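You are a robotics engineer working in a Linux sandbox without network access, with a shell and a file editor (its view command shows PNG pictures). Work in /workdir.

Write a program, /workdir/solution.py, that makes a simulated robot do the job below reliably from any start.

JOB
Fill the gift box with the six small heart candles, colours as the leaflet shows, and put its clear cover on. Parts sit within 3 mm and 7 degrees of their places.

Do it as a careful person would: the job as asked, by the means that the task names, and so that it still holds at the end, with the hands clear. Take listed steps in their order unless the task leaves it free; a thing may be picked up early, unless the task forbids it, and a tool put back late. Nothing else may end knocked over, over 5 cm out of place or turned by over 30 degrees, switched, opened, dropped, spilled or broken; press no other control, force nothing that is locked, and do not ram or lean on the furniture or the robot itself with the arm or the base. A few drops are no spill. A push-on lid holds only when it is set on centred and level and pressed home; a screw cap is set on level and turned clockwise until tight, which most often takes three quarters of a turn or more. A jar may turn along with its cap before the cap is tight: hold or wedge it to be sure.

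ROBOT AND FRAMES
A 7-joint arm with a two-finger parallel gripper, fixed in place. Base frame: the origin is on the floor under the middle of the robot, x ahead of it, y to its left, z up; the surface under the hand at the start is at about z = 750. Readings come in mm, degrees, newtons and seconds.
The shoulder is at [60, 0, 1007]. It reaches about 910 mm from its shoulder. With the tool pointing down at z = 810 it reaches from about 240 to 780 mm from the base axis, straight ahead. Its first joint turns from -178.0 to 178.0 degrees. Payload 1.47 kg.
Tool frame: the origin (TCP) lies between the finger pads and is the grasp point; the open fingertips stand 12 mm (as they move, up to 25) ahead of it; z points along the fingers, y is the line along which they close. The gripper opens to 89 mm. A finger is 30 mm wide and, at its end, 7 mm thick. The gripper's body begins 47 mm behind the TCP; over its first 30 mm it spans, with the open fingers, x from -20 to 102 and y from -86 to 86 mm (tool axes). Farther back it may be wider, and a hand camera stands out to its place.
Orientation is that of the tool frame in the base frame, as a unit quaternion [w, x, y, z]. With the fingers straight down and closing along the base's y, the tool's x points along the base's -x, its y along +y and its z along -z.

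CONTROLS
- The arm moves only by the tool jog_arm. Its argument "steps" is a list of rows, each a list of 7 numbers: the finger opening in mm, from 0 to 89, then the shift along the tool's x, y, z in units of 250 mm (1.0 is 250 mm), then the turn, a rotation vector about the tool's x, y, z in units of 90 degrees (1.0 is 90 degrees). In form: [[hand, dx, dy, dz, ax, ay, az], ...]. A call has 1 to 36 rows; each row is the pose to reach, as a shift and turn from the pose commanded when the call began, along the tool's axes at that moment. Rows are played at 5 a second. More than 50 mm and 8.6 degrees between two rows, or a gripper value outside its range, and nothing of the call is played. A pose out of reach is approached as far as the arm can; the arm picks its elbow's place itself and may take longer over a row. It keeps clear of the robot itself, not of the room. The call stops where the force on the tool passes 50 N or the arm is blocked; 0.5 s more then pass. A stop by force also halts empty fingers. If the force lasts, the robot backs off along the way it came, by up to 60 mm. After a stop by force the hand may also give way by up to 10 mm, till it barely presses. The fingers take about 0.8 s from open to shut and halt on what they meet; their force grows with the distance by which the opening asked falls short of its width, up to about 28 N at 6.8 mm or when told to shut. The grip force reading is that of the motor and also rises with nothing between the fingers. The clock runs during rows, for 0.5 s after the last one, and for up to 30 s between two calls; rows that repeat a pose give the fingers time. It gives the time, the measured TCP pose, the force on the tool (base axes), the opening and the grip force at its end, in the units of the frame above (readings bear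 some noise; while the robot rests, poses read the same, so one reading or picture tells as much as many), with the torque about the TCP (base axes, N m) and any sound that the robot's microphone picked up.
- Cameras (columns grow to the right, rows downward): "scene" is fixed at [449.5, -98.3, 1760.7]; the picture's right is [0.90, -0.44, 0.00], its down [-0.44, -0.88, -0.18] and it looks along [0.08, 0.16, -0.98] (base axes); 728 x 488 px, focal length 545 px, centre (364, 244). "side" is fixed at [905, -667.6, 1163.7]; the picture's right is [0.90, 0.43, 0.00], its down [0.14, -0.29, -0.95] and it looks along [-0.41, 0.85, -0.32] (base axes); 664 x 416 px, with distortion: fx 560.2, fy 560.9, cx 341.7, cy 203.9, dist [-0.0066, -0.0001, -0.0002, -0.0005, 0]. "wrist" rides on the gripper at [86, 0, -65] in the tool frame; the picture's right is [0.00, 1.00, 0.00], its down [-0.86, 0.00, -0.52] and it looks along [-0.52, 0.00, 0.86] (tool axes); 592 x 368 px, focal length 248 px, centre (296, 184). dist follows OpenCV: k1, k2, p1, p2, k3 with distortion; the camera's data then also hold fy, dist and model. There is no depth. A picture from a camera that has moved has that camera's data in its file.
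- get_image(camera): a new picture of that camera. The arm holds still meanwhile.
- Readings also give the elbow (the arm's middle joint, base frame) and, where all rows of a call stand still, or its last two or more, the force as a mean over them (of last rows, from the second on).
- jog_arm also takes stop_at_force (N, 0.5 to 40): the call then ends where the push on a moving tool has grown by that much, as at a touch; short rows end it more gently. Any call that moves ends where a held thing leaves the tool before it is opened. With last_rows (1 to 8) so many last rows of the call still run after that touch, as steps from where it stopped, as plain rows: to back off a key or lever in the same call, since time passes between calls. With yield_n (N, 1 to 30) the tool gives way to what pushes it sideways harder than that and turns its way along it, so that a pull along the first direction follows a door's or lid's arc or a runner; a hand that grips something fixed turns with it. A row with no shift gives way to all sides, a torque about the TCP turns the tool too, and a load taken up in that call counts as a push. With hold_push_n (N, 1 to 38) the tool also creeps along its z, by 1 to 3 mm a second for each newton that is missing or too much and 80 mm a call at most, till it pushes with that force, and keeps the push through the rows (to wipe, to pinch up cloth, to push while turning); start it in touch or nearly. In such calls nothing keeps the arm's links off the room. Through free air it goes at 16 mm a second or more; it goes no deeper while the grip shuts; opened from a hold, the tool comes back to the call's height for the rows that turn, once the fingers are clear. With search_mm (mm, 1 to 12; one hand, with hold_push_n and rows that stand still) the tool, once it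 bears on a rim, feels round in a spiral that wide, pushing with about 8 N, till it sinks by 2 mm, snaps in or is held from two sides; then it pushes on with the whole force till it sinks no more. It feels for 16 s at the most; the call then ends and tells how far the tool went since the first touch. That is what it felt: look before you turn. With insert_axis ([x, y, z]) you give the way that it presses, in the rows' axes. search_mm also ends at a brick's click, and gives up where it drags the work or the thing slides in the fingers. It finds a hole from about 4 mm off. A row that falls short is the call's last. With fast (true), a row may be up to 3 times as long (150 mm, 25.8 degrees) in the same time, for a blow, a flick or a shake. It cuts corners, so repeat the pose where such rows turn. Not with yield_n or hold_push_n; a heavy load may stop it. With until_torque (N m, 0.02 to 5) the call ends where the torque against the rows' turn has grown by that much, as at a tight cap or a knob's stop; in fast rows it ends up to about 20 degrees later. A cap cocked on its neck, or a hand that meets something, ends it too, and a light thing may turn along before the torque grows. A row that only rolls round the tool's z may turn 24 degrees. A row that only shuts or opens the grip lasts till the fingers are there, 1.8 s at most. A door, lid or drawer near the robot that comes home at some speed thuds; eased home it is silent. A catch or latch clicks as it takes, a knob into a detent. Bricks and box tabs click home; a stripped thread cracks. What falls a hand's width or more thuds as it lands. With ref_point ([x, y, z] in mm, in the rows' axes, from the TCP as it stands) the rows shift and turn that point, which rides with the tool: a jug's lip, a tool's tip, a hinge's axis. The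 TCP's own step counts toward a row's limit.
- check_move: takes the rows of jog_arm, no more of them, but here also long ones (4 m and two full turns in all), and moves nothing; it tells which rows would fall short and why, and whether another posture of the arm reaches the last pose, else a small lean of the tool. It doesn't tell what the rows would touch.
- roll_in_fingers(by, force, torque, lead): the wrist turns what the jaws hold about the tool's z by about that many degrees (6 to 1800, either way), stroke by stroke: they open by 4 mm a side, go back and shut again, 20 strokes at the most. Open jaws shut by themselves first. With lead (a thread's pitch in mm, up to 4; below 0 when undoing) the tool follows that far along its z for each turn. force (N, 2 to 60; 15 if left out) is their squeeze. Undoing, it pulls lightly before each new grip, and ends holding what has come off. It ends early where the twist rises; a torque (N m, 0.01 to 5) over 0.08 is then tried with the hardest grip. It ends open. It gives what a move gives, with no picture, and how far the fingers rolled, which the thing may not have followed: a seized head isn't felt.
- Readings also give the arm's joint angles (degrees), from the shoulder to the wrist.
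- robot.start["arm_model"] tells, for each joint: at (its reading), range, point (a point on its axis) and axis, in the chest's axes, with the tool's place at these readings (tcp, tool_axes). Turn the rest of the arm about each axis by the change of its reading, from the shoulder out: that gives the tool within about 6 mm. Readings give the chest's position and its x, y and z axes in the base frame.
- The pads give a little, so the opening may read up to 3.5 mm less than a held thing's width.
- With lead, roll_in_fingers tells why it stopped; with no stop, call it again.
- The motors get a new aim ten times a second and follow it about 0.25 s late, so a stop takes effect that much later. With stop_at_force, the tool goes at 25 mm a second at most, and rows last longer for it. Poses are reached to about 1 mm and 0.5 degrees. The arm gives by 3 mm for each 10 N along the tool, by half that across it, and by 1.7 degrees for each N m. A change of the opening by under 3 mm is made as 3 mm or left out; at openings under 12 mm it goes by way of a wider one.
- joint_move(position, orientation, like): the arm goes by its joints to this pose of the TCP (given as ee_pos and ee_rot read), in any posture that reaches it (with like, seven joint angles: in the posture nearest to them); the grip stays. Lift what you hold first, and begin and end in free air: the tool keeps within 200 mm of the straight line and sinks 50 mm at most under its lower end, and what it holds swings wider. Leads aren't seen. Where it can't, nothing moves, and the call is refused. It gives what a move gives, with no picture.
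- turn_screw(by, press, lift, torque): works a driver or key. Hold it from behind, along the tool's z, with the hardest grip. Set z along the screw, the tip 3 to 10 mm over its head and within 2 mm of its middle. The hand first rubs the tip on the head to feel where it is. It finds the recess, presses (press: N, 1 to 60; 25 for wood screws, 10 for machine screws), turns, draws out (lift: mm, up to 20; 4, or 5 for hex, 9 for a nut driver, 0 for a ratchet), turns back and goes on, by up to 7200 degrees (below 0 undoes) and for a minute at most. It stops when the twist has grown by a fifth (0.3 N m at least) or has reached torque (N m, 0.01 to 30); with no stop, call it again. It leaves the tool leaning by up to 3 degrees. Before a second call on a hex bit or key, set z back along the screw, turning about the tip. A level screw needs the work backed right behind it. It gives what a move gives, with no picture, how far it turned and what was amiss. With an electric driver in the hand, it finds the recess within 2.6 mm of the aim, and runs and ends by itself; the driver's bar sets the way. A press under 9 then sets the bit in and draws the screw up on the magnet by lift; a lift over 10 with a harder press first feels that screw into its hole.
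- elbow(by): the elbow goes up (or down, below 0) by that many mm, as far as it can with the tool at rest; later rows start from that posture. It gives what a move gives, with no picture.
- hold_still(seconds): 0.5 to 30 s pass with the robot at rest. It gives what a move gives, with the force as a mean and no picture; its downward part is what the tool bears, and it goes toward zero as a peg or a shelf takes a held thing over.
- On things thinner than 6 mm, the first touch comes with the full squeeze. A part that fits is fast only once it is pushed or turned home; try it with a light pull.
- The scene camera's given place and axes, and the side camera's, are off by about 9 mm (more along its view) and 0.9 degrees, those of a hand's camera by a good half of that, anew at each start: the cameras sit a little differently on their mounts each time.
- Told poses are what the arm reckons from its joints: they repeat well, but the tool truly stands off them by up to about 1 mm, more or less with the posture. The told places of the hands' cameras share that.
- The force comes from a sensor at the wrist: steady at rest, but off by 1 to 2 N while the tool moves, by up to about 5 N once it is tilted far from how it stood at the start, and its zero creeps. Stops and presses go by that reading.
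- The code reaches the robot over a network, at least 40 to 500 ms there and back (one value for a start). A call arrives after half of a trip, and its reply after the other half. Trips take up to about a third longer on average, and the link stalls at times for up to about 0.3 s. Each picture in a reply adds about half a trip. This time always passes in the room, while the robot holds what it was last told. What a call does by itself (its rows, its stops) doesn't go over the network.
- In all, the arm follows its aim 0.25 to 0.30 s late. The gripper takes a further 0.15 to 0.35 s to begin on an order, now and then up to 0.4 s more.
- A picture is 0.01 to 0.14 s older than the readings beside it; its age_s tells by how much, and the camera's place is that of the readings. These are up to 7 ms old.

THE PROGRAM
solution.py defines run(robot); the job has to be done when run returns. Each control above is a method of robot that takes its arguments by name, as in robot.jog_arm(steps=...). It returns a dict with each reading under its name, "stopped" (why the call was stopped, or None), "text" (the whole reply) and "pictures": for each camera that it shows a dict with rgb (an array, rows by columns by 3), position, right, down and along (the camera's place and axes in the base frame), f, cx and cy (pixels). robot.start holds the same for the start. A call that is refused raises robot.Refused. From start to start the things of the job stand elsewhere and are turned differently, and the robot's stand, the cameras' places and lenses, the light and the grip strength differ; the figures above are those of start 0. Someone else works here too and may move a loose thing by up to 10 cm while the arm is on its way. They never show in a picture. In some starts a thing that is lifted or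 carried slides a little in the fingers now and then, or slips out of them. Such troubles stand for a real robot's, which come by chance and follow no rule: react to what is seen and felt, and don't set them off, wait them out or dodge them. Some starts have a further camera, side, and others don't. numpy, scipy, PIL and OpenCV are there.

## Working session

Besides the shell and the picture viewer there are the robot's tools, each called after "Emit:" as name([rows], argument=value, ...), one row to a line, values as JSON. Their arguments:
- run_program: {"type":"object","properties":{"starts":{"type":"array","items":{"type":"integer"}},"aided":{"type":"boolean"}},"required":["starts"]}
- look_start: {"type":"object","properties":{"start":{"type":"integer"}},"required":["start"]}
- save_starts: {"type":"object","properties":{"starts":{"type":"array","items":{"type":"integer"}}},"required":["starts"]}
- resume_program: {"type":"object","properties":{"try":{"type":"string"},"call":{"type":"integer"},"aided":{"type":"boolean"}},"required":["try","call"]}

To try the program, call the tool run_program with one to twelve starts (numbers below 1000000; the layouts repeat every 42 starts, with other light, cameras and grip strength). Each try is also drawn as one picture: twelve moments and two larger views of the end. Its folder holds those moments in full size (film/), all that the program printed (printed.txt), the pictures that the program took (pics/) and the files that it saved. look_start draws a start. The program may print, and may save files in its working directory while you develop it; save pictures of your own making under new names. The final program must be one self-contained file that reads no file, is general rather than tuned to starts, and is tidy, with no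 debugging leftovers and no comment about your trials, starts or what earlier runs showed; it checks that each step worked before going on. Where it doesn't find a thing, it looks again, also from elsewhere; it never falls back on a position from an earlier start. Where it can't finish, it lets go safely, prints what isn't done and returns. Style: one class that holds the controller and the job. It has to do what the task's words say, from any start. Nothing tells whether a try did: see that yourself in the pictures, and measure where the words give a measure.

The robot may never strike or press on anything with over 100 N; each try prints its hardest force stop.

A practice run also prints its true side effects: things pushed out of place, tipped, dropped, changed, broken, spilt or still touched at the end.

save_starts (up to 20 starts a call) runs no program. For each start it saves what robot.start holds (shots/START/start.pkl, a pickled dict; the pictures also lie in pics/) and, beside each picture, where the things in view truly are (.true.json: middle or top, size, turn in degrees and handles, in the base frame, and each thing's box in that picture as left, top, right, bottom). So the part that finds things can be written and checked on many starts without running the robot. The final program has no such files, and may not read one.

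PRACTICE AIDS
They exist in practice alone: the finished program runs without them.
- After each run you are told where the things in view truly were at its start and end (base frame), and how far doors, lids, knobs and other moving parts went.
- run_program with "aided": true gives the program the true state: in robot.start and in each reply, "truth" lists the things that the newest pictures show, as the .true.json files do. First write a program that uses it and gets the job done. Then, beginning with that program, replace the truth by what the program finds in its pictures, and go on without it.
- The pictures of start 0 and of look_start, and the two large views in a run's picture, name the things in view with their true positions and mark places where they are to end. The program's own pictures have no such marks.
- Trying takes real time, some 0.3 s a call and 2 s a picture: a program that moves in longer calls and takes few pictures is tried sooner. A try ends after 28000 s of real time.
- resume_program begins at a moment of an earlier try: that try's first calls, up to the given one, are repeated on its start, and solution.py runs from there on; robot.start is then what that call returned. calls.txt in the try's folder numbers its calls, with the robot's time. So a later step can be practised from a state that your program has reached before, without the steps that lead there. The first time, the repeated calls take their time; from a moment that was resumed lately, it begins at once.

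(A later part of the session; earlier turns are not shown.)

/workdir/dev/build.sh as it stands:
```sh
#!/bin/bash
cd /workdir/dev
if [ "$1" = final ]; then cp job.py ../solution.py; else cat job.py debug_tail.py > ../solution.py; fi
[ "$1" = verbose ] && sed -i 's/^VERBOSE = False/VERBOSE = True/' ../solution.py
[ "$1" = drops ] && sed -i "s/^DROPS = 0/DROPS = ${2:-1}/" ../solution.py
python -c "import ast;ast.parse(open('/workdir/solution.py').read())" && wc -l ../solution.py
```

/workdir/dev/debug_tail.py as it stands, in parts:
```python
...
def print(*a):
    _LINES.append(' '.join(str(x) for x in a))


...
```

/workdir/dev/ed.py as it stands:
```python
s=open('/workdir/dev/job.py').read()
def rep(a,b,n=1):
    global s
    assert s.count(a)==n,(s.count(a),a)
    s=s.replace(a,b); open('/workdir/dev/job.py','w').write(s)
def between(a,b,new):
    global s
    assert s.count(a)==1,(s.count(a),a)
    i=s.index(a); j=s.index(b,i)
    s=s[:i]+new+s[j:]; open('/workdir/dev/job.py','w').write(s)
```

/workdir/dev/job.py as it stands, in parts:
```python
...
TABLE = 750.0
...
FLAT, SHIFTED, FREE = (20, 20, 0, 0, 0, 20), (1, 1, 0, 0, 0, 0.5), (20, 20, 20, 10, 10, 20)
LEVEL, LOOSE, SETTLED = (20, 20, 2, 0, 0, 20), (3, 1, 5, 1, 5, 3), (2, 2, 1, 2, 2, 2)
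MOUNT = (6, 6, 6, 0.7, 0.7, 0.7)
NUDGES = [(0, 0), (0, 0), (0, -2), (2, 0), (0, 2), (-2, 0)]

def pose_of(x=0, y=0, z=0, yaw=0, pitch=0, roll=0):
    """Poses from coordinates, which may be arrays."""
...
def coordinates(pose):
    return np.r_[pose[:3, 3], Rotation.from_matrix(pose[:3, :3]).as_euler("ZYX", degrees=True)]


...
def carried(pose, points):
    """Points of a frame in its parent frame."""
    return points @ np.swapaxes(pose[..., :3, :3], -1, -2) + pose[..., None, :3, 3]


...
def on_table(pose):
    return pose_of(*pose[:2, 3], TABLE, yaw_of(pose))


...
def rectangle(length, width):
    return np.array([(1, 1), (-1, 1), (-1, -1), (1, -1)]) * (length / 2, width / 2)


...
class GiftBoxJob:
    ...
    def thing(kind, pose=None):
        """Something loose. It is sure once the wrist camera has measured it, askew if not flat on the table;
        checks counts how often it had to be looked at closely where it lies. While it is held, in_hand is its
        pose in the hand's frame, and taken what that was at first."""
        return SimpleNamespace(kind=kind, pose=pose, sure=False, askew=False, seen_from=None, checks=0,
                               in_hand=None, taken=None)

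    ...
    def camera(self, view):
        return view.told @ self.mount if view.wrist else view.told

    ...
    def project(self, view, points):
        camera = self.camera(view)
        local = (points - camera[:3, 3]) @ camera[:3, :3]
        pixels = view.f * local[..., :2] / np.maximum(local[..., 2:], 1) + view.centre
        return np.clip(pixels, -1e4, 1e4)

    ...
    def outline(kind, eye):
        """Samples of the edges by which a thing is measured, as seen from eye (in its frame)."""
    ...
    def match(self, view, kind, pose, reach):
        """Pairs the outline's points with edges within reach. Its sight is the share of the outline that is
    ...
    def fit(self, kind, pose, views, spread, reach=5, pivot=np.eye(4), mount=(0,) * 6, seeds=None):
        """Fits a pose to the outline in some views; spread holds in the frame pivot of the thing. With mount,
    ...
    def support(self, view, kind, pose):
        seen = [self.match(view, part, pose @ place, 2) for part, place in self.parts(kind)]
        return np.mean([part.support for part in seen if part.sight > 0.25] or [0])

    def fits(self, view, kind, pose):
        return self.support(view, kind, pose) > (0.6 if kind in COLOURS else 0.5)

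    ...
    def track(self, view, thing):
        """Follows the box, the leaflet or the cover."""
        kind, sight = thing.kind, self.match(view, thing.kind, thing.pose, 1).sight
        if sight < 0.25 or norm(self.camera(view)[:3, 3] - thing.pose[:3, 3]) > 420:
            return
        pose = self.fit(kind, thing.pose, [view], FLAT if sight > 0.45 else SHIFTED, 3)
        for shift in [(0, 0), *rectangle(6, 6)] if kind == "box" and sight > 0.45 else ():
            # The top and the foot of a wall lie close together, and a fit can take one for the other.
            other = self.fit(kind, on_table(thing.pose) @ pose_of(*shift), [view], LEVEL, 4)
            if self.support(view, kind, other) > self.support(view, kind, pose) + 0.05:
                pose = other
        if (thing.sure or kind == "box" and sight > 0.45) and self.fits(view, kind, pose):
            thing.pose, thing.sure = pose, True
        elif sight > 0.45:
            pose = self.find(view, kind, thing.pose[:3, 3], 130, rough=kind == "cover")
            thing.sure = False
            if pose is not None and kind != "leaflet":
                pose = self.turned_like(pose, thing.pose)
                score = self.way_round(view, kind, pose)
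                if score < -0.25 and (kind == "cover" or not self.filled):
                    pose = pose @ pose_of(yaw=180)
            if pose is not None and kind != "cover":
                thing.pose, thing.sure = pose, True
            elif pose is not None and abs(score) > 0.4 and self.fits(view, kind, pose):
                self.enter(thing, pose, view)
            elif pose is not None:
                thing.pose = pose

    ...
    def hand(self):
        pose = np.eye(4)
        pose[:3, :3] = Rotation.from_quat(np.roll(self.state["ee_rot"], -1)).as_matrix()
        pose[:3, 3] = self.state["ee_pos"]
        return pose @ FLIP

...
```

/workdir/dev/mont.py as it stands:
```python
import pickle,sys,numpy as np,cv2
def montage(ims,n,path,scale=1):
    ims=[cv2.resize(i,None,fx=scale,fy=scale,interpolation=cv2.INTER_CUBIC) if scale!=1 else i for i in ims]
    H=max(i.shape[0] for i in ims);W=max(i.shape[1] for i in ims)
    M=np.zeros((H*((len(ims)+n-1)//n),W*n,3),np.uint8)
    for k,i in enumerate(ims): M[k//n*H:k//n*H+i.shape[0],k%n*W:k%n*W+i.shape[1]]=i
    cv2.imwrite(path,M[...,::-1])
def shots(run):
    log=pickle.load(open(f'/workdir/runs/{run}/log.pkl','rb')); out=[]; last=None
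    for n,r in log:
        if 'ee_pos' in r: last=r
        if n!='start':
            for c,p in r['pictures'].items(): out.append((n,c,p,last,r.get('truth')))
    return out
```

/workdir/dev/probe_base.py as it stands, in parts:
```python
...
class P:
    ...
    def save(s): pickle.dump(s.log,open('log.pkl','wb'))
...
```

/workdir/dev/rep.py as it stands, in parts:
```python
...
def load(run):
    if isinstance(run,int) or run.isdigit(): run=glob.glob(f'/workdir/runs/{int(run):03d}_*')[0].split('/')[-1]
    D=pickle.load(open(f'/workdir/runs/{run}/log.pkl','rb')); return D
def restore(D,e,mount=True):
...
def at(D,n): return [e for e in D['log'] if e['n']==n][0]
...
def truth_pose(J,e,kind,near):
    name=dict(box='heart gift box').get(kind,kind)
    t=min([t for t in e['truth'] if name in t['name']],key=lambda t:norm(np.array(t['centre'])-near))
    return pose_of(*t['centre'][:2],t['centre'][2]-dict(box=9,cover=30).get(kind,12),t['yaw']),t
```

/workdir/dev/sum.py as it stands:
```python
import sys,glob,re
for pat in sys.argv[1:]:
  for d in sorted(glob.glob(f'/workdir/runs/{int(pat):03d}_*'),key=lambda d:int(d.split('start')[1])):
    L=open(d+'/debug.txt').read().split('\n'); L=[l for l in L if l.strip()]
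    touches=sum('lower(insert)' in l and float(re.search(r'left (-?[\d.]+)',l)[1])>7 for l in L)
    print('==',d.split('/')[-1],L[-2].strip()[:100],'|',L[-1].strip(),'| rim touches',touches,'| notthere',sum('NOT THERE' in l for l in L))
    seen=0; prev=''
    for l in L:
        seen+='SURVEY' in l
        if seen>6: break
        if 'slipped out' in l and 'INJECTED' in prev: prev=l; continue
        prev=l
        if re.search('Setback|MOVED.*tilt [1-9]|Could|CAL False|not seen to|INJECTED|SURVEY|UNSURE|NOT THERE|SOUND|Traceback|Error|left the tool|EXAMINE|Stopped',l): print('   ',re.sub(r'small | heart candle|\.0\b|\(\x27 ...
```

Emit:
run_program(starts=[70,71,84,86,88,89,99,100,101,103,105,110], aided=true)

```text
start 70: the program ran to its end; ended at 251 s after 162 calls; force stops 0; side effects: none; picture: runs/029_start70/film.png
truly, at the start (base frame, mm): heart gift box middle [677.0, 140.0, 759.0], turned -45.0 degrees; small red heart candle middle [539.0, 76.0, 762.0], turned -98.0 degrees; small purple heart candle middle [609.0, 435.0, 762.0], turned -17.0 degrees; small teal heart candle middle [494.0, 198.0, 762.0], turned 2.0 degrees; small teal heart candle middle [455.0, 116.0, 762.0], turned 27.0 degrees; small red heart candle middle [421.0, 249.0, 762.0], turned 175.0 degrees; small purple heart candle middle [539.0, 288.0, 762.0], turned 92.0 degrees; clear gift box cover middle [796.0, -61.0, 780.0], turned 38.0 degrees
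truly, at the end (base frame, mm): heart gift box middle [678.0, 141.0, 759.0], turned -45.0 degrees; small red heart candle middle [653.0, 116.0, 771.0], turned -45.0 degrees; small purple heart candle middle [703.0, 66.0, 771.0], turned -45.0 degrees; small teal heart candle middle [751.0, 114.0, 771.0], turned -46.0 degrees; small teal heart candle middle [603.0, 166.0, 771.0], turned -44.0 degrees; small red heart candle middle [653.0, 214.0, 771.0], turned -44.0 degrees; small purple heart candle middle [702.0, 164.0, 771.0], turned -44.0 degrees; clear gift box cover middle [679.0, 141.0, 785.0], turned -45.0 degrees
The box is filled and its cover is on. calls 162 clock 250.9 cpu 16

start 71: the program ran to its end; ended at 277 s after 157 calls; force stops 0; side effects: none; picture: runs/029_start71/film.png
truly, at the start (base frame, mm): heart gift box middle [606.0, 139.0, 759.0], turned -45.0 degrees; small red heart candle middle [526.0, 340.0, 762.0], turned -117.0 degrees; small purple heart candle middle [302.0, 203.0, 762.0], turned -29.0 degrees; small teal heart candle middle [467.0, 82.0, 762.0], turned 1.0 degrees; small teal heart candle middle [555.0, 417.0, 762.0], turned -50.0 degrees; small red heart candle middle [455.0, 274.0, 762.0], turned -2.0 degrees; small purple heart candle middle [374.0, 173.0, 762.0], turned -55.0 degrees; clear gift box cover middle [730.0, -64.0, 780.0], turned 44.0 degrees; toy crab middle [404.0, 653.0, 797.0], turned -53.0 degrees; pink bauble middle [301.0, 697.0, 785.0], turned -45.0 degrees; toy lamb middle [379.0, 679.0, 796.0], turned -53.0 degrees; toy mouse middle [462.0, 610.0, 803.0], turned -59.0 degrees; toy frog middle [494.0, 569.0, 814.0], turned -59.0 degrees; toy duck middle [440.0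, 635.0, 792.0], turned -53.0 degrees; bright pink case lid middle [333.0, 752.0, 847.0], turned to 0.0 degrees (shut 0.0, open 170.0); toy chick middle [470.0, 679.0, 847.0], turned -59.0 degrees
truly, at the end (base frame, mm): heart gift box middle [607.0, 140.0, 759.0], turned -45.0 degrees; small red heart candle middle [581.0, 115.0, 771.0], turned -45.0 degrees; small purple heart candle middle [631.0, 66.0, 771.0], turned -45.0 degrees; small teal heart candle middle [679.0, 113.0, 771.0], turned -45.0 degrees; small teal heart candle middle [532.0, 164.0, 771.0], turned -45.0 degrees; small red heart candle middle [580.0, 212.0, 771.0], turned -44.0 degrees; small purple heart candle middle [630.0, 162.0, 771.0], turned -46.0 degrees; clear gift box cover middle [607.0, 140.0, 785.0], turned -45.0 degrees; gift box leaflet middle [822.0, 212.0, 883.0], turned -43.0 degrees
truly, parts that move: bright pink case lid turns from 0 (shut) to 170 (open) degrees: 0 at the start, 0 to 0 on the way, 0 at the end
The box is filled and its cover is on. calls 157 clock 276.4 cpu 16

start 84: the program ran to its end; ended at 220 s after 146 calls; force stops 0; side effects: none; picture: runs/029_start84/film.png
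truly, at the start (base frame, mm): heart gift box middle [588.0, 143.0, 759.0], turned -48.0 degrees; small red heart candle middle [504.0, 297.0, 762.0], turned 151.0 degrees; small purple heart candle middle [374.0, 185.0, 762.0], turned 15.0 degrees; small teal heart candle middle [490.0, 38.0, 762.0], turned 57.0 degrees; small teal heart candle middle [576.0, -38.0, 762.0], turned -118.0 degrees; small red heart candle middle [387.0, 300.0, 762.0], turned -125.0 degrees; small purple heart candle middle [438.0, 371.0, 762.0], turned 166.0 degrees; clear gift box cover middle [750.0, -61.0, 780.0], turned 48.0 degrees
truly, at the end (base frame, mm): heart gift box middle [586.0, 141.0, 759.0], turned -49.0 degrees; small red heart candle middle [559.0, 118.0, 771.0], turned -49.0 degrees; small purple heart candle middle [605.0, 64.0, 771.0], turned -49.0 degrees; small teal heart candle middle [513.0, 170.0, 771.0], turned -48.0 degrees; small teal heart candle middle [657.0, 110.0, 771.0], turned -49.0 degrees; small red heart candle middle [564.0, 215.0, 771.0], turned -49.0 degrees; small purple heart candle middle [610.0, 162.0, 771.0], turned -49.0 degrees; clear gift box cover middle [586.0, 141.0, 785.0], turned -49.0 degrees; gift box leaflet middle [835.0, 216.0, 883.0], turned -45.0 degrees
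The box is filled and its cover is on. calls 146 clock 219.8 cpu 15

start 86: the program ran to its end; ended at 252 s after 154 calls; force stops 0; side effects: none; picture: runs/029_start86/film.png
truly, at the start (base frame, mm): heart gift box middle [673.0, 134.0, 759.0], turned -40.0 degrees; small red heart candle middle [550.0, 61.0, 762.0], turned 137.0 degrees; small purple heart candle middle [446.0, 318.0, 762.0], turned -175.0 degrees; small teal heart candle middle [546.0, 395.0, 762.0], turned -40.0 degrees; small teal heart candle middle [558.0, 292.0, 762.0], turned -166.0 degrees; small red heart candle middle [401.0, 239.0, 762.0], turned -63.0 degrees; small purple heart candle middle [493.0, 106.0, 762.0], turned 159.0 degrees; clear gift box cover middle [800.0, -40.0, 780.0], turned 44.0 degrees
truly, at the end (base frame, mm): heart gift box middle [673.0, 134.0, 759.0], turned -40.0 degrees; small red heart candle middle [641.0, 204.0, 771.0], turned -40.0 degrees; small purple heart candle middle [694.0, 158.0, 771.0], turned -40.0 degrees; small teal heart candle middle [596.0, 152.0, 771.0], turned -40.0 degrees; small teal heart candle middle [747.0, 113.0, 771.0], turned -40.0 degrees; small red heart candle middle [650.0, 107.0, 771.0], turned -39.0 degrees; small purple heart candle middle [704.0, 61.0, 771.0], turned -40.0 degrees; clear gift box cover middle [673.0, 133.0, 785.0], turned -41.0 degrees
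The box is filled and its cover is on. calls 154 clock 252.0 cpu 18

start 88: the program ran to its end; ended at 271 s after 166 calls; force stops 0; side effects: none; picture: runs/029_start88/film.png
truly, at the start (base frame, mm): heart gift box middle [639.0, 171.0, 759.0], turned -39.0 degrees; small red heart candle middle [501.0, 113.0, 762.0], turned 48.0 degrees; small purple heart candle middle [476.0, 257.0, 762.0], turned -29.0 degrees; small teal heart candle middle [373.0, 214.0, 762.0], turned 103.0 degrees; small teal heart candle middle [567.0, 38.0, 762.0], turned -12.0 degrees; small red heart candle middle [590.0, 406.0, 762.0], turned 148.0 degrees; small purple heart candle middle [464.0, 397.0, 762.0], turned -32.0 degrees; clear gift box cover middle [764.0, -35.0, 780.0], turned 52.0 degrees
truly, at the end (base frame, mm): heart gift box middle [640.0, 171.0, 759.0], turned -38.0 degrees; small red heart candle middle [605.0, 240.0, 771.0], turned -39.0 degrees; small purple heart candle middle [673.0, 100.0, 771.0], turned -38.0 degrees; small teal heart candle middle [563.0, 187.0, 771.0], turned -38.0 degrees; small teal heart candle middle [714.0, 154.0, 771.0], turned -39.0 degrees; small red heart candle middle [618.0, 143.0, 771.0], turned -39.0 degrees; small purple heart candle middle [660.0, 197.0, 771.0], turned -38.0 degrees; clear gift box cover middle [640.0, 171.0, 785.0], turned -39.0 degrees
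The box is filled and its cover is on. calls 166 clock 270.7 cpu 16

start 89: the program ran to its end; ended at 290 s after 160 calls; force stops 0; side effects: none; picture: runs/029_start89/film.png
truly, at the start (base frame, mm): heart gift box middle [708.0, 179.0, 759.0], turned -52.0 degrees; small red heart candle middle [564.0, 414.0, 762.0], turned 54.0 degrees; small purple heart candle middle [638.0, 50.0, 762.0], turned 99.0 degrees; small teal heart candle middle [514.0, 248.0, 762.0], turned -81.0 degrees; small teal heart candle middle [623.0, 335.0, 762.0], turned -146.0 degrees; small red heart candle middle [557.0, 114.0, 762.0], turned -118.0 degrees; small purple heart candle middle [420.0, 287.0, 762.0], turned -32.0 degrees; clear gift box cover middle [836.0, -7.0, 780.0], turned 47.0 degrees
truly, at the end (base frame, mm): heart gift box middle [709.0, 180.0, 759.0], turned -52.0 degrees; small red heart candle middle [691.0, 255.0, 771.0], turned -52.0 degrees; small purple heart candle middle [735.0, 199.0, 771.0], turned -51.0 degrees; small teal heart candle middle [637.0, 213.0, 771.0], turned -51.0 degrees; small teal heart candle middle [778.0, 145.0, 771.0], turned -51.0 degrees; small red heart candle middle [680.0, 157.0, 771.0], turned -51.0 degrees; small purple heart candle middle [724.0, 102.0, 771.0], turned -51.0 degrees; clear gift box cover middle [709.0, 179.0, 785.0], turned -52.0 degrees
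The box is filled and its cover is on. calls 160 clock 290.0 cpu 17

start 99: the program ran to its end; ended at 295 s after 186 calls; force stops 0; side effects: none; picture: runs/029_start99/film.png
truly, at the start (base frame, mm): heart gift box middle [316.0, 577.0, 759.0], turned -3.0 degrees; small red heart candle middle [220.0, 434.0, 762.0], turned -23.0 degrees; small purple heart candle middle [128.0, 593.0, 762.0], turned 75.0 degrees; small teal heart candle middle [152.0, 513.0, 762.0], turned -159.0 degrees; small teal heart candle middle [380.0, 439.0, 762.0], turned 168.0 degrees; small red heart candle middle [123.0, 428.0, 762.0], turned 128.0 degrees; small purple heart candle middle [86.0, 689.0, 762.0], turned -154.0 degrees; clear gift box cover middle [544.0, 524.0, 780.0], turned 78.0 degrees
truly, at the end (base frame, mm): heart gift box middle [316.0, 579.0, 759.0], turned -3.0 degrees; small red heart candle middle [315.0, 543.0, 771.0], turned -3.0 degrees; small purple heart candle middle [385.0, 539.0, 771.0], turned -4.0 degrees; small teal heart candle middle [244.0, 548.0, 771.0], turned -4.0 degrees; small teal heart candle middle [388.0, 608.0, 771.0], turned -3.0 degrees; small red heart candle middle [249.0, 616.0, 771.0], turned -4.0 degrees; small purple heart candle middle [318.0, 611.0, 771.0], turned -2.0 degrees; clear gift box cover middle [317.0, 580.0, 785.0], turned -3.0 degrees
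The box is filled and its cover is on. calls 186 clock 294.5 cpu 21

start 100: the program ran to its end; ended at 334 s after 180 calls; force stops 0; side effects: none; picture: runs/029_start100/film.png
truly, at the start (base frame, mm): heart gift box middle [743.0, 185.0, 759.0], turned -46.0 degrees; small red heart candle middle [735.0, 488.0, 762.0], turned -48.0 degrees; small purple heart candle middle [631.0, 347.0, 762.0], turned 71.0 degrees; small teal heart candle middle [575.0, 172.0, 762.0], turned -120.0 degrees; small teal heart candle middle [586.0, 448.0, 762.0], turned 107.0 degrees; small red heart candle middle [628.0, 106.0, 762.0], turned 158.0 degrees; small purple heart candle middle [511.0, 255.0, 762.0], turned 16.0 degrees; clear gift box cover middle [889.0, 6.0, 780.0], turned 45.0 degrees
truly, at the end (base frame, mm): heart gift box middle [743.0, 185.0, 759.0], turned -46.0 degrees; small red heart candle middle [718.0, 160.0, 771.0], turned -46.0 degrees; small purple heart candle middle [767.0, 109.0, 771.0], turned -45.0 degrees; small teal heart candle middle [815.0, 157.0, 771.0], turned -45.0 degrees; small teal heart candle middle [668.0, 210.0, 771.0], turned -45.0 degrees; small red heart candle middle [718.0, 257.0, 771.0], turned -45.0 degrees; small purple heart candle middle [766.0, 207.0, 771.0], turned -45.0 degrees; clear gift box cover middle [743.0, 185.0, 785.0], turned -46.0 degrees
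The box is filled and its cover is on. calls 180 clock 334.0 cpu 22

start 101: the program ran to its end; ended at 306 s after 173 calls; force stops 0; side effects: none; picture: runs/029_start101/film.png
truly, at the start (base frame, mm): heart gift box middle [724.0, 32.0, 759.0], turned -44.0 degrees; small red heart candle middle [540.0, 107.0, 762.0], turned 136.0 degrees; small purple heart candle middle [633.0, 331.0, 762.0], turned -105.0 degrees; small teal heart candle middle [675.0, -118.0, 762.0], turned 78.0 degrees; small teal heart candle middle [527.0, -22.0, 762.0], turned -136.0 degrees; small red heart candle middle [541.0, 232.0, 762.0], turned -27.0 degrees; small purple heart candle middle [454.0, 136.0, 762.0], turned -159.0 degrees; clear gift box cover middle [836.0, -168.0, 780.0], turned 42.0 degrees; toy frog middle [600.0, 463.0, 814.0], turned -59.0 degrees; toy mouse middle [569.0, 503.0, 803.0], turned -59.0 degrees; toy crab middle [511.0, 547.0, 797.0], turned -53.0 degrees; toy pig middle [610.0, 537.0, 847.0], turned -59.0 degrees; toy chick middle [576.0, 573.0, 847.0], turned -59.0 degrees; toy duck middle [546.0, 529.0, 792.0], turned -53.0 degrees; toy owl middle [644.0, 504.0, 846.0], turned -59.0 degrees; toy lamb middle [485.0, 573.0, 796.0], turned -53.0 degrees
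truly, at the end (base frame, mm): heart gift box middle [726.0, 34.0, 759.0], turned -44.0 degrees; small red heart candle middle [699.0, 107.0, 771.0], turned -43.0 degrees; small purple heart candle middle [749.0, 58.0, 771.0], turned -44.0 degrees; small teal heart candle middle [651.0, 57.0, 771.0], turned -43.0 degrees; small teal heart candle middle [798.0, 9.0, 771.0], turned -44.0 degrees; small red heart candle middle [701.0, 9.0, 771.0], turned -44.0 degrees; small purple heart candle middle [751.0, -40.0, 771.0], turned -44.0 degrees; clear gift box cover middle [726.0, 36.0, 785.0], turned -44.0 degrees
The box is filled and its cover is on. calls 173 clock 305.5 cpu 18

start 103: the program ran to its end; ended at 424 s after 241 calls; force stops 0; side effects: none; picture: runs/029_start103/film.png
truly, at the start (base frame, mm): heart gift box middle [687.0, 140.0, 759.0], turned -48.0 degrees; small red heart candle middle [594.0, 33.0, 762.0], turned 160.0 degrees; small purple heart candle middle [686.0, 367.0, 762.0], turned 20.0 degrees; small teal heart candle middle [541.0, 107.0, 762.0], turned -42.0 degrees; small teal heart candle middle [572.0, 442.0, 762.0], turned 121.0 degrees; small red heart candle middle [611.0, 299.0, 762.0], turned 91.0 degrees; small purple heart candle middle [524.0, 235.0, 762.0], turned 137.0 degrees; clear gift box cover middle [811.0, -55.0, 780.0], turned 52.0 degrees
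truly, at the end (base frame, mm): heart gift box middle [690.0, 140.0, 759.0], turned -48.0 degrees; small red heart candle middle [667.0, 213.0, 771.0], turned -47.0 degrees; small purple heart candle middle [711.0, 65.0, 771.0], turned -48.0 degrees; small teal heart candle middle [761.0, 110.0, 771.0], turned -47.0 degrees; small teal heart candle middle [618.0, 167.0, 771.0], turned -46.0 degrees; small red heart candle middle [663.0, 116.0, 771.0], turned -47.0 degrees; small purple heart candle middle [715.0, 162.0, 771.0], turned -46.0 degrees; clear gift box cover middle [690.0, 139.0, 785.0], turned -48.0 degrees
The box is filled and its cover is on. calls 241 clock 424.3 cpu 22

start 105: the program ran to its end; ended at 267 s after 186 calls; force stops 0; side effects: none; picture: runs/029_start105/film.png
truly, at the start (base frame, mm): heart gift box middle [719.0, 106.0, 759.0], turned -43.0 degrees; small red heart candle middle [609.0, 6.0, 762.0], turned -69.0 degrees; small purple heart candle middle [622.0, 231.0, 762.0], turned 127.0 degrees; small teal heart candle middle [462.0, 150.0, 762.0], turned -36.0 degrees; small teal heart candle middle [534.0, 320.0, 762.0], turned -48.0 degrees; small red heart candle middle [645.0, 336.0, 762.0], turned 82.0 degrees; small purple heart candle middle [533.0, 106.0, 762.0], turned 40.0 degrees; clear gift box cover middle [855.0, -98.0, 780.0], turned 43.0 degrees
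truly, at the end (base frame, mm): heart gift box middle [720.0, 105.0, 759.0], turned -43.0 degrees; small red heart candle middle [695.0, 79.0, 771.0], turned -43.0 degrees; small purple heart candle middle [746.0, 31.0, 771.0], turned -43.0 degrees; small teal heart candle middle [644.0, 126.0, 771.0], turned -43.0 degrees; small teal heart candle middle [793.0, 81.0, 771.0], turned -43.0 degrees; small red heart candle middle [690.0, 177.0, 771.0], turned -42.0 degrees; small purple heart candle middle [742.0, 128.0, 771.0], turned -42.0 degrees; clear gift box cover middle [720.0, 104.0, 785.0], turned -43.0 degrees
The box is filled and its cover is on. calls 186 clock 267.4 cpu 19

start 110: the program ran to its end; ended at 308 s after 166 calls; force stops 0; side effects: none; picture: runs/029_start110/film.png
truly, at the start (base frame, mm): heart gift box middle [692.0, 61.0, 759.0], turned -47.0 degrees; small red heart candle middle [660.0, -103.0, 762.0], turned -55.0 degrees; small purple heart candle middle [564.0, 282.0, 762.0], turned 133.0 degrees; small teal heart candle middle [538.0, 12.0, 762.0], turned 40.0 degrees; small teal heart candle middle [514.0, 160.0, 762.0], turned -119.0 degrees; small red heart candle middle [643.0, 245.0, 762.0], turned -64.0 degrees; small purple heart candle middle [442.0, 202.0, 762.0], turned -178.0 degrees; clear gift box cover middle [832.0, -100.0, 780.0], turned 45.0 degrees; toy frog middle [565.0, 499.0, 814.0], turned -59.0 degrees; toy mouse middle [533.0, 539.0, 803.0], turned -59.0 degrees; toy crab middle [475.0, 583.0, 797.0], turned -53.0 degrees; toy duck middle [510.0, 564.0, 792.0], turned -53.0 degrees; toy pig middle [574.0, 573.0, 847.0], turned -59.0 degrees; toy lamb middle [449.0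, 608.0, 796.0], turned -53.0 degrees; toy owl middle [609.0, 540.0, 846.0], turned -59.0 degrees; toy chick middle [540.0, 608.0, 847.0], turned -59.0 degrees
truly, at the end (base frame, mm): heart gift box middle [692.0, 61.0, 759.0], turned -47.0 degrees; small red heart candle middle [667.0, 134.0, 771.0], turned -46.0 degrees; small purple heart candle middle [716.0, 83.0, 771.0], turned -46.0 degrees; small teal heart candle middle [764.0, 32.0, 771.0], turned -47.0 degrees; small teal heart candle middle [619.0, 88.0, 771.0], turned -47.0 degrees; small red heart candle middle [665.0, 36.0, 771.0], turned -47.0 degrees; small purple heart candle middle [714.0, -15.0, 771.0], turned -46.0 degrees; clear gift box cover middle [692.0, 60.0, 785.0], turned -47.0 degrees
The box is filled and its cover is on. calls 166 clock 307.8 cpu 18
```

```bash
cd /workdir/dev && python sum.py 29 | cut -c1-150 | grep -v jog_arm; python - <<'E'
import glob,re
# which things has the other person moved, and what plans were read?
import collections
c=collections.Counter(); plans=collections.Counter()
for f in glob.glob('/workdir/runs/02*/debug.txt'):
    s=open(f).read()
    for m in set(re.findall(r'MOVED (.*?) \[',s)): c[m]+=1
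    for m in re.findall(r'The leaflet shows (.*)',s): plans[m]+=1
print(c,plans)
E
```

```text
== 029_start70 The box is filled and its cover is on. | calls 162 clock 250.9 cpu 16 | rim touches 2 | notthere 0
    Setback with the teal candle: the fingers did not close on it
== 029_start71 The box is filled and its cover is on. | calls 157 clock 276.4 cpu 16 | rim touches 2 | notthere 0
== 029_start84 The box is filled and its cover is on. | calls 146 clock 219.8 cpu 15 | rim touches 1 | notthere 0
== 029_start86 The box is filled and its cover is on. | calls 154 clock 252.0 cpu 18 | rim touches 0 | notthere 1
    [17] NOT THERE
== 029_start88 The box is filled and its cover is on. | calls 166 clock 270.7 cpu 16 | rim touches 3 | notthere 1
    [52] NOT THERE
== 029_start89 The box is filled and its cover is on. | calls 160 clock 290.0 cpu 17 | rim touches 0 | notthere 0
== 029_start99 The box is filled and its cover is on. | calls 186 clock 294.5 cpu 21 | rim touches 2 | notthere 0
    Setback with the purple candle: it slipped out of the fingers
    EXAMINE [48, 50, 52]   err[-0.5  0.5 -0.3] yaw0.8 tilt0', 'lean 3', [0.87, 0.85, 0.75]) 2.6s
== 029_start100 The box is filled and its cover is on. | calls 180 clock 334.0 cpu 22 | rim touches 0 | notthere 0
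    EXAMINE [16, 18, 20]   err[-0.3 -0.2  1.5] yaw0.1 tilt0', 'lean 6', [0.96, 0.98, 0.92]) 2.9s
== 029_start101 The box is filled and its cover is on. | calls 173 clock 305.5 cpu 18 | rim touches 2 | notthere 1
    [16] NOT THERE
== 029_start103 The box is filled and its cover is on. | calls 241 clock 424.3 cpu 22 | rim touches 10 | notthere 0
    Setback with the purple candle: it did not go into its place
== 029_start105 The box is filled and its cover is on. | calls 186 clock 267.4 cpu 19 | rim touches 5 | notthere 0
== 029_start110 The box is filled and its cover is on. | calls 166 clock 307.8 cpu 18 | rim touches 0 | notthere 1
    [149] NOT THERE
Counter({'clear gift box cover': 39, 'small purple heart candle': 27, 'small red heart candle': 24, 'small teal heart candle': 24, 'heart gift box': 3}) Counter({'red, purple, teal behind teal, red, purple': 78})
```

```bash
cd /workdir/dev && grep -E "CAL|inhand|lower\(insert|SITS|CHOOSE|Setback" ../runs/029_start103/debug.txt | cut -c1-140 | sed 's/tilt0//g; s/inhand //' | head -90; grep -h "MOVED heart gift" ../runs/02*/debug.txt
```

```text
CAL True [1.04, 3.58, 7.09, -0.09, 0.08, -0.25] box[687.9 137.5   0.  -47.6   0.    0. ] err[ 0.9 -2.5  0.5] yaw0.4  leaflet False [964
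[13] CHOOSE red [595.8  29.6 159.6] grip [ 36.1 -70.    0. ] stage None 0.2s
  [23] same sup0.85>0.85 red [-0.3 -2.5  0.8] yaw2.3  | box [ 0.7 -3.1  1.7] yaw0.5  0.82
  [26] CHANGE[-0.3 -0.9  0.  -1.6 -0.8 -2.5] sup0.80>0.79 red [-1.4 -2.9  0.3] yaw0.0  | box [ 0.6 -3.2  1.7] yaw0.5  0.82
  [29] CHANGE[-0.2  0.   0.  -0.4 -0.   0.6] sup0.78>0.80 red [-2.  -2.8  0.7] yaw-0.0 tilt2 | box [ 0.4 -3.2  1.7] yaw0.6  0.82
  [31] lower(insert) left 9.8 [0.5 0.4]
  [33] same sup0.81>0.81 red [-1.7 -3.   1. ] yaw-0.3 tilt2 | box [ 0.3 -2.9  1.7] yaw0.6  0.82
  [35] lower(insert) left 9.5 [ 0.6 -0.1]
  [37] CHANGE[ 0.3  0.  -0.   0.1 -0.1  0.1] sup0.81>0.80 red [-1.3 -2.8  0.5] yaw-0.2 tilt2 | box [ 0.3 -3.   1.7] yaw0.5  0.83
  [39] lower(insert) left 2.8 [0.4 0.1]
  [42] SITS True [ 0.1 -1.1  0. ] sup0.83/0.51 [-0.8 -2.8  1.2] yaw0.7  t 80.2
[46] CHOOSE purple [525.4 232.4 136.9] grip [ 36.1 -70.    0. ] stage None 0.6s
  [56] same sup0.87>0.87 purple [-1.3 -2.3  0.6] yaw0.7  | box [ 0.5 -2.2  0. ] yaw0.7  0.80
  [59] CHANGE[ 0.1 -0.4  0.  -0.2 -1.1 -1.9] sup0.72>0.70 purple [-1.7 -1.9  0.9] yaw0.4  | box [ 0.3 -2.   0. ] yaw0.6  0.
  [61] lower(insert) left 12.7 [0.4 0.4]
  [63] CHANGE[ 0.  -0.1 -0.  -0.6 -0.   0.1] sup0.79>0.82 purple [-1.6 -2.6  0.4] yaw-0.2 tilt2 | box [-0.2 -1.8  0. ] yaw0.7  0
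  [65] lower(insert) left 4.6 [0.4 0.1]
  [68] SITS True [-0.  -0.   0.7] sup0.85/0.51 [-0.1 -1.3 -0.5] yaw-0.3  t 124.5
[70] CHOOSE teal [544.7 107.3 -41.1] grip [ 37.7  90.  -10. ] stage None 0.7s
  [79] same sup0.78>0.78 teal [ 2.5 -0.8  0.5] yaw0.2  | box [ 1.  -2.6  0. ] yaw0.9  0.93
  [82] same sup0.76>0.76 teal [ 2.7 -1.7  0.7] yaw0.7  | box [ 1.2 -2.8  0. ] yaw0.9  0.98
  [84] lower(insert) left 4.1 [0.5 0.2]
  [87] SITS True [-0.1 -0.4  1.3] sup0.94/0.69 [ 2.3 -2.  -0.5] yaw1.1  t 158.1
[87] CHOOSE teal [572.2 439.8 121. ] grip [ 36.1 -70.    0. ] stage None 0.1s
  [97] same sup0.73>0.73 teal [-1.8 -2.3 -0. ] yaw0.0  | box [-0.8 -1.5  1.3] yaw0.8  0.85
  [100] CHANGE[ 0.1 -0.6  0.   0.1 -1.7 -2.7] sup0.65>0.61 teal [-1.9 -1.7  0.2] yaw1.1  | box [-0.9 -1.5  1.3] yaw0.8  0.8
  [103] CHANGE[-0.2  0.2 -0.  -0.9 -0.7 -0.5] sup0.55>0.55 teal [-1.2 -1.7  0.4] yaw-0.8 tilt3 | box [-0.9 -1.5  1.3] yaw0.8  0.
  [105] lower(insert) left 10.1 [0.6 0.4]
  [107] CHANGE[-0.   0.  -0.  -0.3 -0.4  0. ] sup0.55>0.54 teal [-1.9 -1.7  0.4] yaw-0.7 tilt4 | box [-0.7 -1.6  1.3] yaw0.8  0.
  [109] lower(insert) left 3.1 [-0.1 -0.3]
  [112] SITS True [ 0.8 -0.4  1.1] sup0.82/0.51 [-1.5 -2.1  0.8] yaw1.0  t 198.2
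[114] CHOOSE red [610.6 296.5  92.3] grip [36.1 70.   0. ] stage None 0.1s
  [125] same sup0.92>0.92 red [ 2.4 -2.4 -0.2] yaw-0.1  | box [ 0.8 -2.1 -0.1] yaw0.8  0.86
  [128] same sup0.87>0.87 red [ 2.7 -2.2  0. ] yaw-0.1  | box [ 0.8 -2.1 -0.1] yaw0.8  0.78
  [130] lower(insert) left 3.8 [ 0.6 -0.6]
  [133] SITS True [ 0.4 -0.5  0.8] sup0.97/0.68 [ 1.6 -2.6 -0.6] yaw0.6  t 237.2
[133] CHOOSE purple [684.  367.3  20.2] grip [ 38.2 130.   15. ] stage None 0.7s
  [142] CHANGE[ 0.8 -0.8  0.  -4.1 -0.2  0.2] sup0.56>0.92 purple [ 1.9 -0.7  0.6] yaw1.6 tilt1 | box [0.9 4.2 4.4] yaw0.9  0.67
  [145] CHANGE[ 0. -0. -0. -0.  0.  0.] sup0.92>0.92 purple [ 1.4 -0.1  0. ] yaw1.8  | box [0.7 5.3 4.4] yaw1.0  0.60
  [147] lower(insert) left 8.8 [ 0.  -0.2]
  [149] same sup0.93>0.93 purple [ 1.5 -0.4  0.7] yaw1.9  | box [0.7 5.8 4.4] yaw1.0  0.57
  [151] lower(insert) left 9.1 [-0.1 -0.3]
  [153] same sup0.93>0.93 purple [ 1.1 -0.6  0.3] yaw1.8 tilt1 | box [0.6 6.1 4.4] yaw1.0  0.56
  [155] lower(insert) left 9.0 [ 0.2 -0.2]
  [157] same sup0.93>0.93 purple [ 2.1 -0.4  0.6] yaw1.3 tilt1 | box [0.6 6.  4.4] yaw0.9  0.57
  [159] lower(insert) left 9.4 [0.7 0.2]
  [161] same sup0.91>0.91 purple [ 1.5 -0.9  0.3] yaw1.9 tilt1 | box [0.8 6.  4.4] yaw0.9  0.56
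  [164] same sup0.92>0.92 purple [1.2 0.1 0.7] yaw1.9 tilt1 | box [0.5 5.6 4.4] yaw1.0  0.59
  [166] lower(insert) left 8.7 [-0.1  0.2]
  [168] same sup0.94>0.94 purple [ 2.  -0.4 -0.2] yaw1.9 tilt1 | box [0.9 6.2 4.4] yaw1.0  0.55
  [170] lower(insert) left 9.6 [0.7 0.6]
Setback with the purple candle: it did not go into its place
  [173] lower(insert) left 0.1 [-0.5  0.3]
[186] CHOOSE purple [638.3 -17.7 115.5] grip [ 36.1 -80.    0. ] stage None 0.1s
  [196] CHANGE[-0.  -0.5  0.  -0.6 -0.5 -1.1] sup0.80>0.85 purple [-1.3 -2.   0.5] yaw0.3  | box [-1.8 -2.1  1.2] yaw0.8  0
  [199] CHANGE[ 0.  -0.   0.   0.3 -0.6 -1. ] sup0.75>0.70 purple [-1.6 -2.3  1.2] yaw0.1 tilt1 | box [-1.7 -2.   1.2] yaw0.8  0
  [201] lower(insert) left 3.3 [-0.1 -0.1]
  [204] SITS True [-0.9  1.1 -0.6] sup0.82/0.49 [ 0.2 -0.4 -1. ] yaw0.4  t 353.1
  [205] SITS True [ 0.4 -0.5  0.2] sup0.95/0.51 [-2.  -1.7 -1. ] yaw0.2  t 353.1
  [205] SITS False [1.3 0.5 3.7] sup0.82/0.09 [-0.8 -1.8 -1. ] yaw2.7  t 353.1
  [205] SITS True [-0.1  0.5  0.4] sup0.96/0.44 [-0.1  0.1 -1. ] yaw0.4  t 353.1
  [205] SITS True [1.3 0.3 1.3] sup0.98/0.60 [-1.5 -2.1 -1. ] yaw0.3  t 353.1
  [205] SITS True [-0.4 -0.9 -0.5] sup0.93/0.56 [-0.7 -1.9 -1. ] yaw-0.5  t 353.1
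  [205] SITS True [-0.9  1.1 -0.7] sup0.81/0.49 [ 0.1 -0.4 -1. ] yaw0.3  t 353.1
  [207] SITS True [0.5 0.8 1.4] sup0.77/0.49 [ 0.1 -1.  -1. ] yaw0.4  t 357.3
[207] CHOOSE cover [812.4 -54.4  51.9] grip [ 71. -90. -20.] stage [517.5 266.   40. ] 0.4s
[223] CHOOSE cover [518.8 265.5  39.7] grip [67.2 90.   0. ] stage None 0.1s
  [232] same sup0.84>0.84 cover [ 1.5 -1.5 -0.6] yaw0.3  | box [ 1.  -2.2 -0.2] yaw0.8  0.59
  [235] same sup0.84>0.84 cover [ 1.2 -1.9  0.1] yaw0.5  | box [ 1.2 -2.5 -0.2] yaw1.0  0.58
  [237] lower(insert) left 4.2 [0.9 0.4]
  [240] SITS True [0.4 0.2 0.1] sup0.73/1.00 [ 1.4 -1.5 -0.7] yaw1.0  t 420.2
  [68] MOVED heart gift box [640.0, 108.0, 759.0] -45.0 tilt 0
  [239] MOVED heart gift box [720.0, 35.0, 759.0] -43.0 tilt 0
  [340] MOVED heart gift box [631.0, 139.0, 759.0] -45.0 tilt 0
```

```bash
cd /workdir/dev && cat > t8.py <<'E'
from rep import *
from PIL import Image
D=load('029_start103'); ims=[]
J0,_=restore(D,at(D,133)); good=restore(D,at(D,142))[0].box.pose
for n,pose in ((142,good),(142,None),(157,good),(157,None)):
    J,v=restore(D,at(D,n))
    if pose is None:
        J.track(v,J.box); pose=J.box.pose
    im=cv2.resize(v.rgb,None,fx=1.35,fy=1.35,interpolation=cv2.INTER_CUBIC)
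    E=J.outline('box',(inv(pose)@J.camera(v))[:3,3]); u=J.project(v,carried(pose,E[:,:3])); m=J.match(v,'box',pose,2)
    for p in u: cv2.circle(im,tuple(np.int32((p+.5)*1.35)),1,(255,255,0),-1)
    for p in m.pixels: cv2.circle(im,tuple(np.int32((p+.5)*1.35)),1,(0,255,0),-1)
    print(n,coordinates(pose),m.support,m.sight,coordinates(v.hand)); ims.append(im)
for e in D['log']:
    if 128<=e['n']<=145: print(e['n'],e['step'],coordinates(e['things'][0][1]))
Image.fromarray(np.vstack([np.hstack(ims[:2]),np.hstack(ims[2:])])).save('v/a.png')
E
OMP_NUM_THREADS=1 python t8.py
```

```text
142 [691.7 143.5 753.9 -47.2   0.    0. ] 0.4480925924264409 0.45 [716.7  66.  828.6  82.3  14.9  -0.3]
142 [690.9 144.2 753.9 -47.1   0.    0. ] 0.6668287295323694 0.45 [716.7  66.  828.6  82.3  14.9  -0.3]
157 [691.7 143.5 753.9 -47.2   0.    0. ] 0.21572632954870033 0.4083333333333333 [715.2  69.5 814.6  87.2  14.7   0.4]
157 [690.6 146.  753.9 -47.1   0.    0. ] 0.567871409014371 0.4 [715.2  69.5 814.6  87.2  14.7   0.4]
128 insert [690.8 137.9 749.4 -47.2   0.    0. ]
133 sits [690.8 137.9 749.4 -47.2   0.    0. ]
135 approach [690.4 137.9 749.4 -47.2   0.    0. ]
139 pick [691.7 143.5 753.9 -47.2   0.    0. ]
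142 insert [691.7 143.5 753.9 -47.2   0.    0. ]
145 insert [690.9 144.2 753.9 -47.1   0.    0. ]
```

View /workdir/dev/v/a.png

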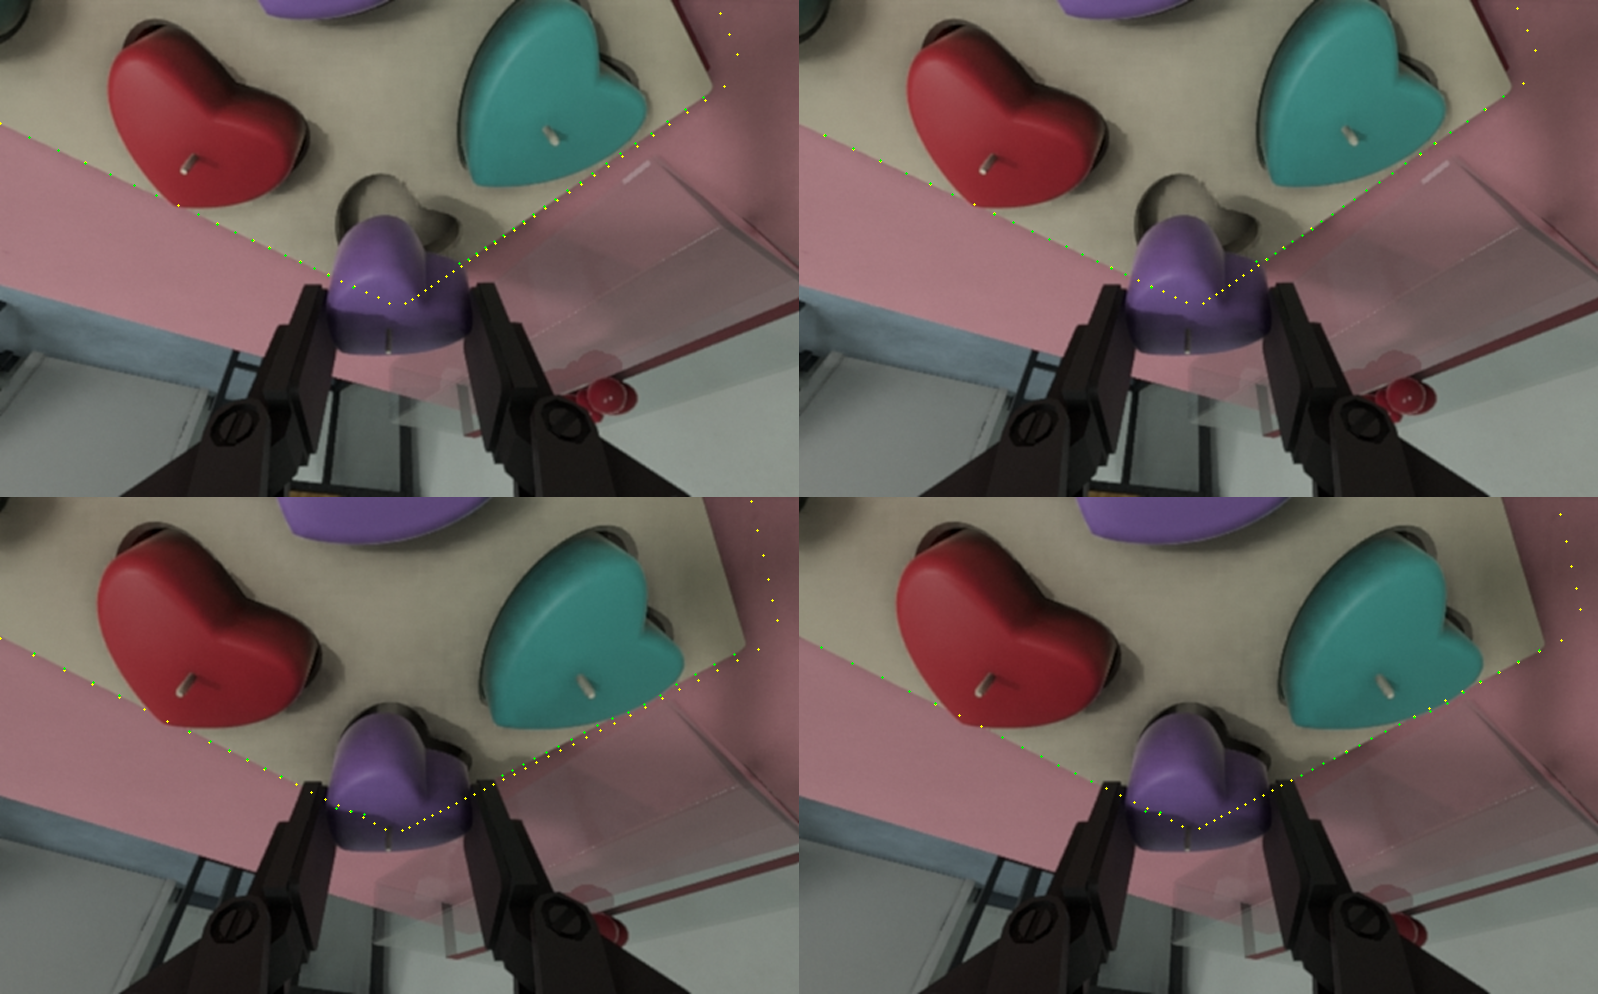

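```bash
cd /workdir/dev && cat > t33.py <<'E'
from rep import *
from multiprocessing import Pool
def track(J,view,thing,dz,sgt,dist):
    kind, sight = thing.kind, J.match(view, thing.kind, thing.pose, 1).sight
    far=norm(J.camera(view)[:3, 3] - thing.pose[:3, 3])
    if sight < 0.25 or far > (420 if not thing.sure else dist): return
    pose = J.fit(kind, thing.pose, [view], FLAT if sight > 0.45 else SHIFTED, 3); best=J.support(view,kind,pose)
    for shift in [(0, 0), *rectangle(6, 6)] if sight > sgt else ():
        other = J.fit(kind, on_table(thing.pose) @ pose_of(*shift), [view], LEVEL if sight>.45 else (2,2,1,0,0,.5), 4); s=J.support(view, kind, other)
        if s > best + 0.05 and abs(other[2,3]-TABLE)<dz: pose,best = other,s
    if best>.5: thing.pose=pose; thing.sure=True
    elif sight>.45: return 1
V=dict(A=(99,.45,420),B=(2.5,.45,420),C=(2.5,.25,420),D=(2.5,.25,300),E=(1.8,.25,300))
def one(r):
    D=load(r); log=D['log']; k=[i for i,e in enumerate(log) if not np.allclose(e['mount'],np.eye(4))][0]
    poses={n:log[k]['things'][0][1] for n in V}; err={n:[] for n in V}; lost={n:0 for n in V}
    for e in log[k:]:
        if not e['wrist']: continue
        J,v=restore(D,e)
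        if e['covered']: break
        for n in V:
            J.box.pose,J.box.sure=poses[n],True; lost[n]+=track(J,v,J.box,*V[n]) or 0; poses[n]=J.box.pose
            if e['step']=='insert' and e['held'] and abs(v.hand[2,3]-750)<(75 if e['held'][0]!='cover' else 110):
                T,t=truth_pose(J,e,'box',J.box.pose[:3,3])
                at_=(v.hand@e['held'][3])[:3,3]; loc=carried(inv(poses[n]),at_[None])
                err[n].append(np.r_[(carried(poses[n],loc)-carried(T,loc))[0,:2],J.support(v,'box',poses[n])])
    med=np.median(np.vstack(list(err.values())),0)
    return r,{n:(norm(np.array(err[n])[:,:2]-med[:2],axis=1),np.array(err[n])[:,2],lost[n]) for n in V}
if __name__=='__main__':
    R=[d.split('/')[-1] for d in sorted(glob.glob('/workdir/runs/02[79]_*'))]
    with Pool(2) as P: res=P.map(one,R,1)
    for n in V:
        e=np.concatenate([x[n][0] for r,x in res]); s=np.concatenate([x[n][1] for r,x in res])
        print(n,V[n],len(e),'rms %.2f p95 %.2f max %.1f >2: %d sup %.3f <.65: %d lost %d'%(np.sqrt((e**2).mean()),np.percentile(e,95),e.max(),(e>2).sum(),s.mean(),(s<.65).sum(),sum(x[n][2] for r,x in res)),[(r[9:],round(float(x[n][0].max()),1)) for r,x in res if x[n][0].max()>2.2])
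E
OMP_NUM_THREADS=1 timeout 575 python t33.py
```

```text
A (99, 0.45, 420) 372 rms 1.42 p95 1.92 max 8.6 >2: 17 sup 0.821 <.65: 26 lost 1 [('49', 2.7), ('103', 8.6), ('105', 2.8), ('110', 2.7)]
B (2.5, 0.45, 420) 372 rms 0.87 p95 1.85 max 2.8 >2: 10 sup 0.824 <.65: 19 lost 1 [('49', 2.7), ('105', 2.8), ('110', 2.7)]
C (2.5, 0.25, 420) 372 rms 0.80 p95 1.64 max 2.5 >2: 5 sup 0.826 <.65: 19 lost 1 [('105', 2.5)]
D (2.5, 0.25, 300) 372 rms 0.79 p95 1.59 max 2.5 >2: 5 sup 0.827 <.65: 18 lost 0 [('105', 2.5)]
E (1.8, 0.25, 300) 372 rms 0.79 p95 1.59 max 2.5 >2: 5 sup 0.827 <.65: 18 lost 0 [('105', 2.5)]
```

```bash
cd /workdir/dev && python - <<'E'
from ed import *
rep('''        pose = self.fit(kind, thing.pose, [view], FLAT if sight > 0.45 else SHIFTED, 3)
        for shift in [(0, 0), *rectangle(6, 6)] if kind == "box" and sight > 0.45 else ():
            # The top and the foot of a wall lie close together, and a fit can take one for the other.
            other = self.fit(kind, on_table(thing.pose) @ pose_of(*shift), [view], LEVEL, 4)
            if self.support(view, kind, other) > self.support(view, kind, pose) + 0.05:
                pose = other
        if (thing.sure or kind == "box" and sight > 0.45) and self.fits(view, kind, pose):
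            thing.pose, thing.sure = pose, True
        elif sight > 0.45:
''','''        plain = sight > 0.45
        pose = self.fit(kind, thing.pose, [view], FLAT if plain else SHIFTED, 3)
        for shift in [(0, 0), *rectangle(6, 6)] if kind == "box" else ():
            # The top and the foot of a wall lie close together, and a fit can take one for the other.
            other = self.fit(kind, on_table(thing.pose) @ pose_of(*shift), [view], LEVEL if plain else NEARBY, 4)
            if abs(other[2, 3] - TABLE) < 2.5:
                pose = other if self.support(view, kind, other) > self.support(view, kind, pose) + 0.05 else pose
        if (thing.sure or kind == "box" and plain) and self.fits(view, kind, pose):
            thing.pose, thing.sure = pose, True
        elif plain:
''')
rep('''MOUNT = (6, 6, 6, 0.7, 0.7, 0.7)
''','''NEARBY, MOUNT = (2, 2, 1, 0, 0, 0.5), (6, 6, 6, 0.7, 0.7, 0.7)
''')
E
awk 'length>120{print FILENAME": "FNR": "length}' job.py; ./build.sh; cp job.py job_v5.py
```

```text
1574 ../solution.py
```

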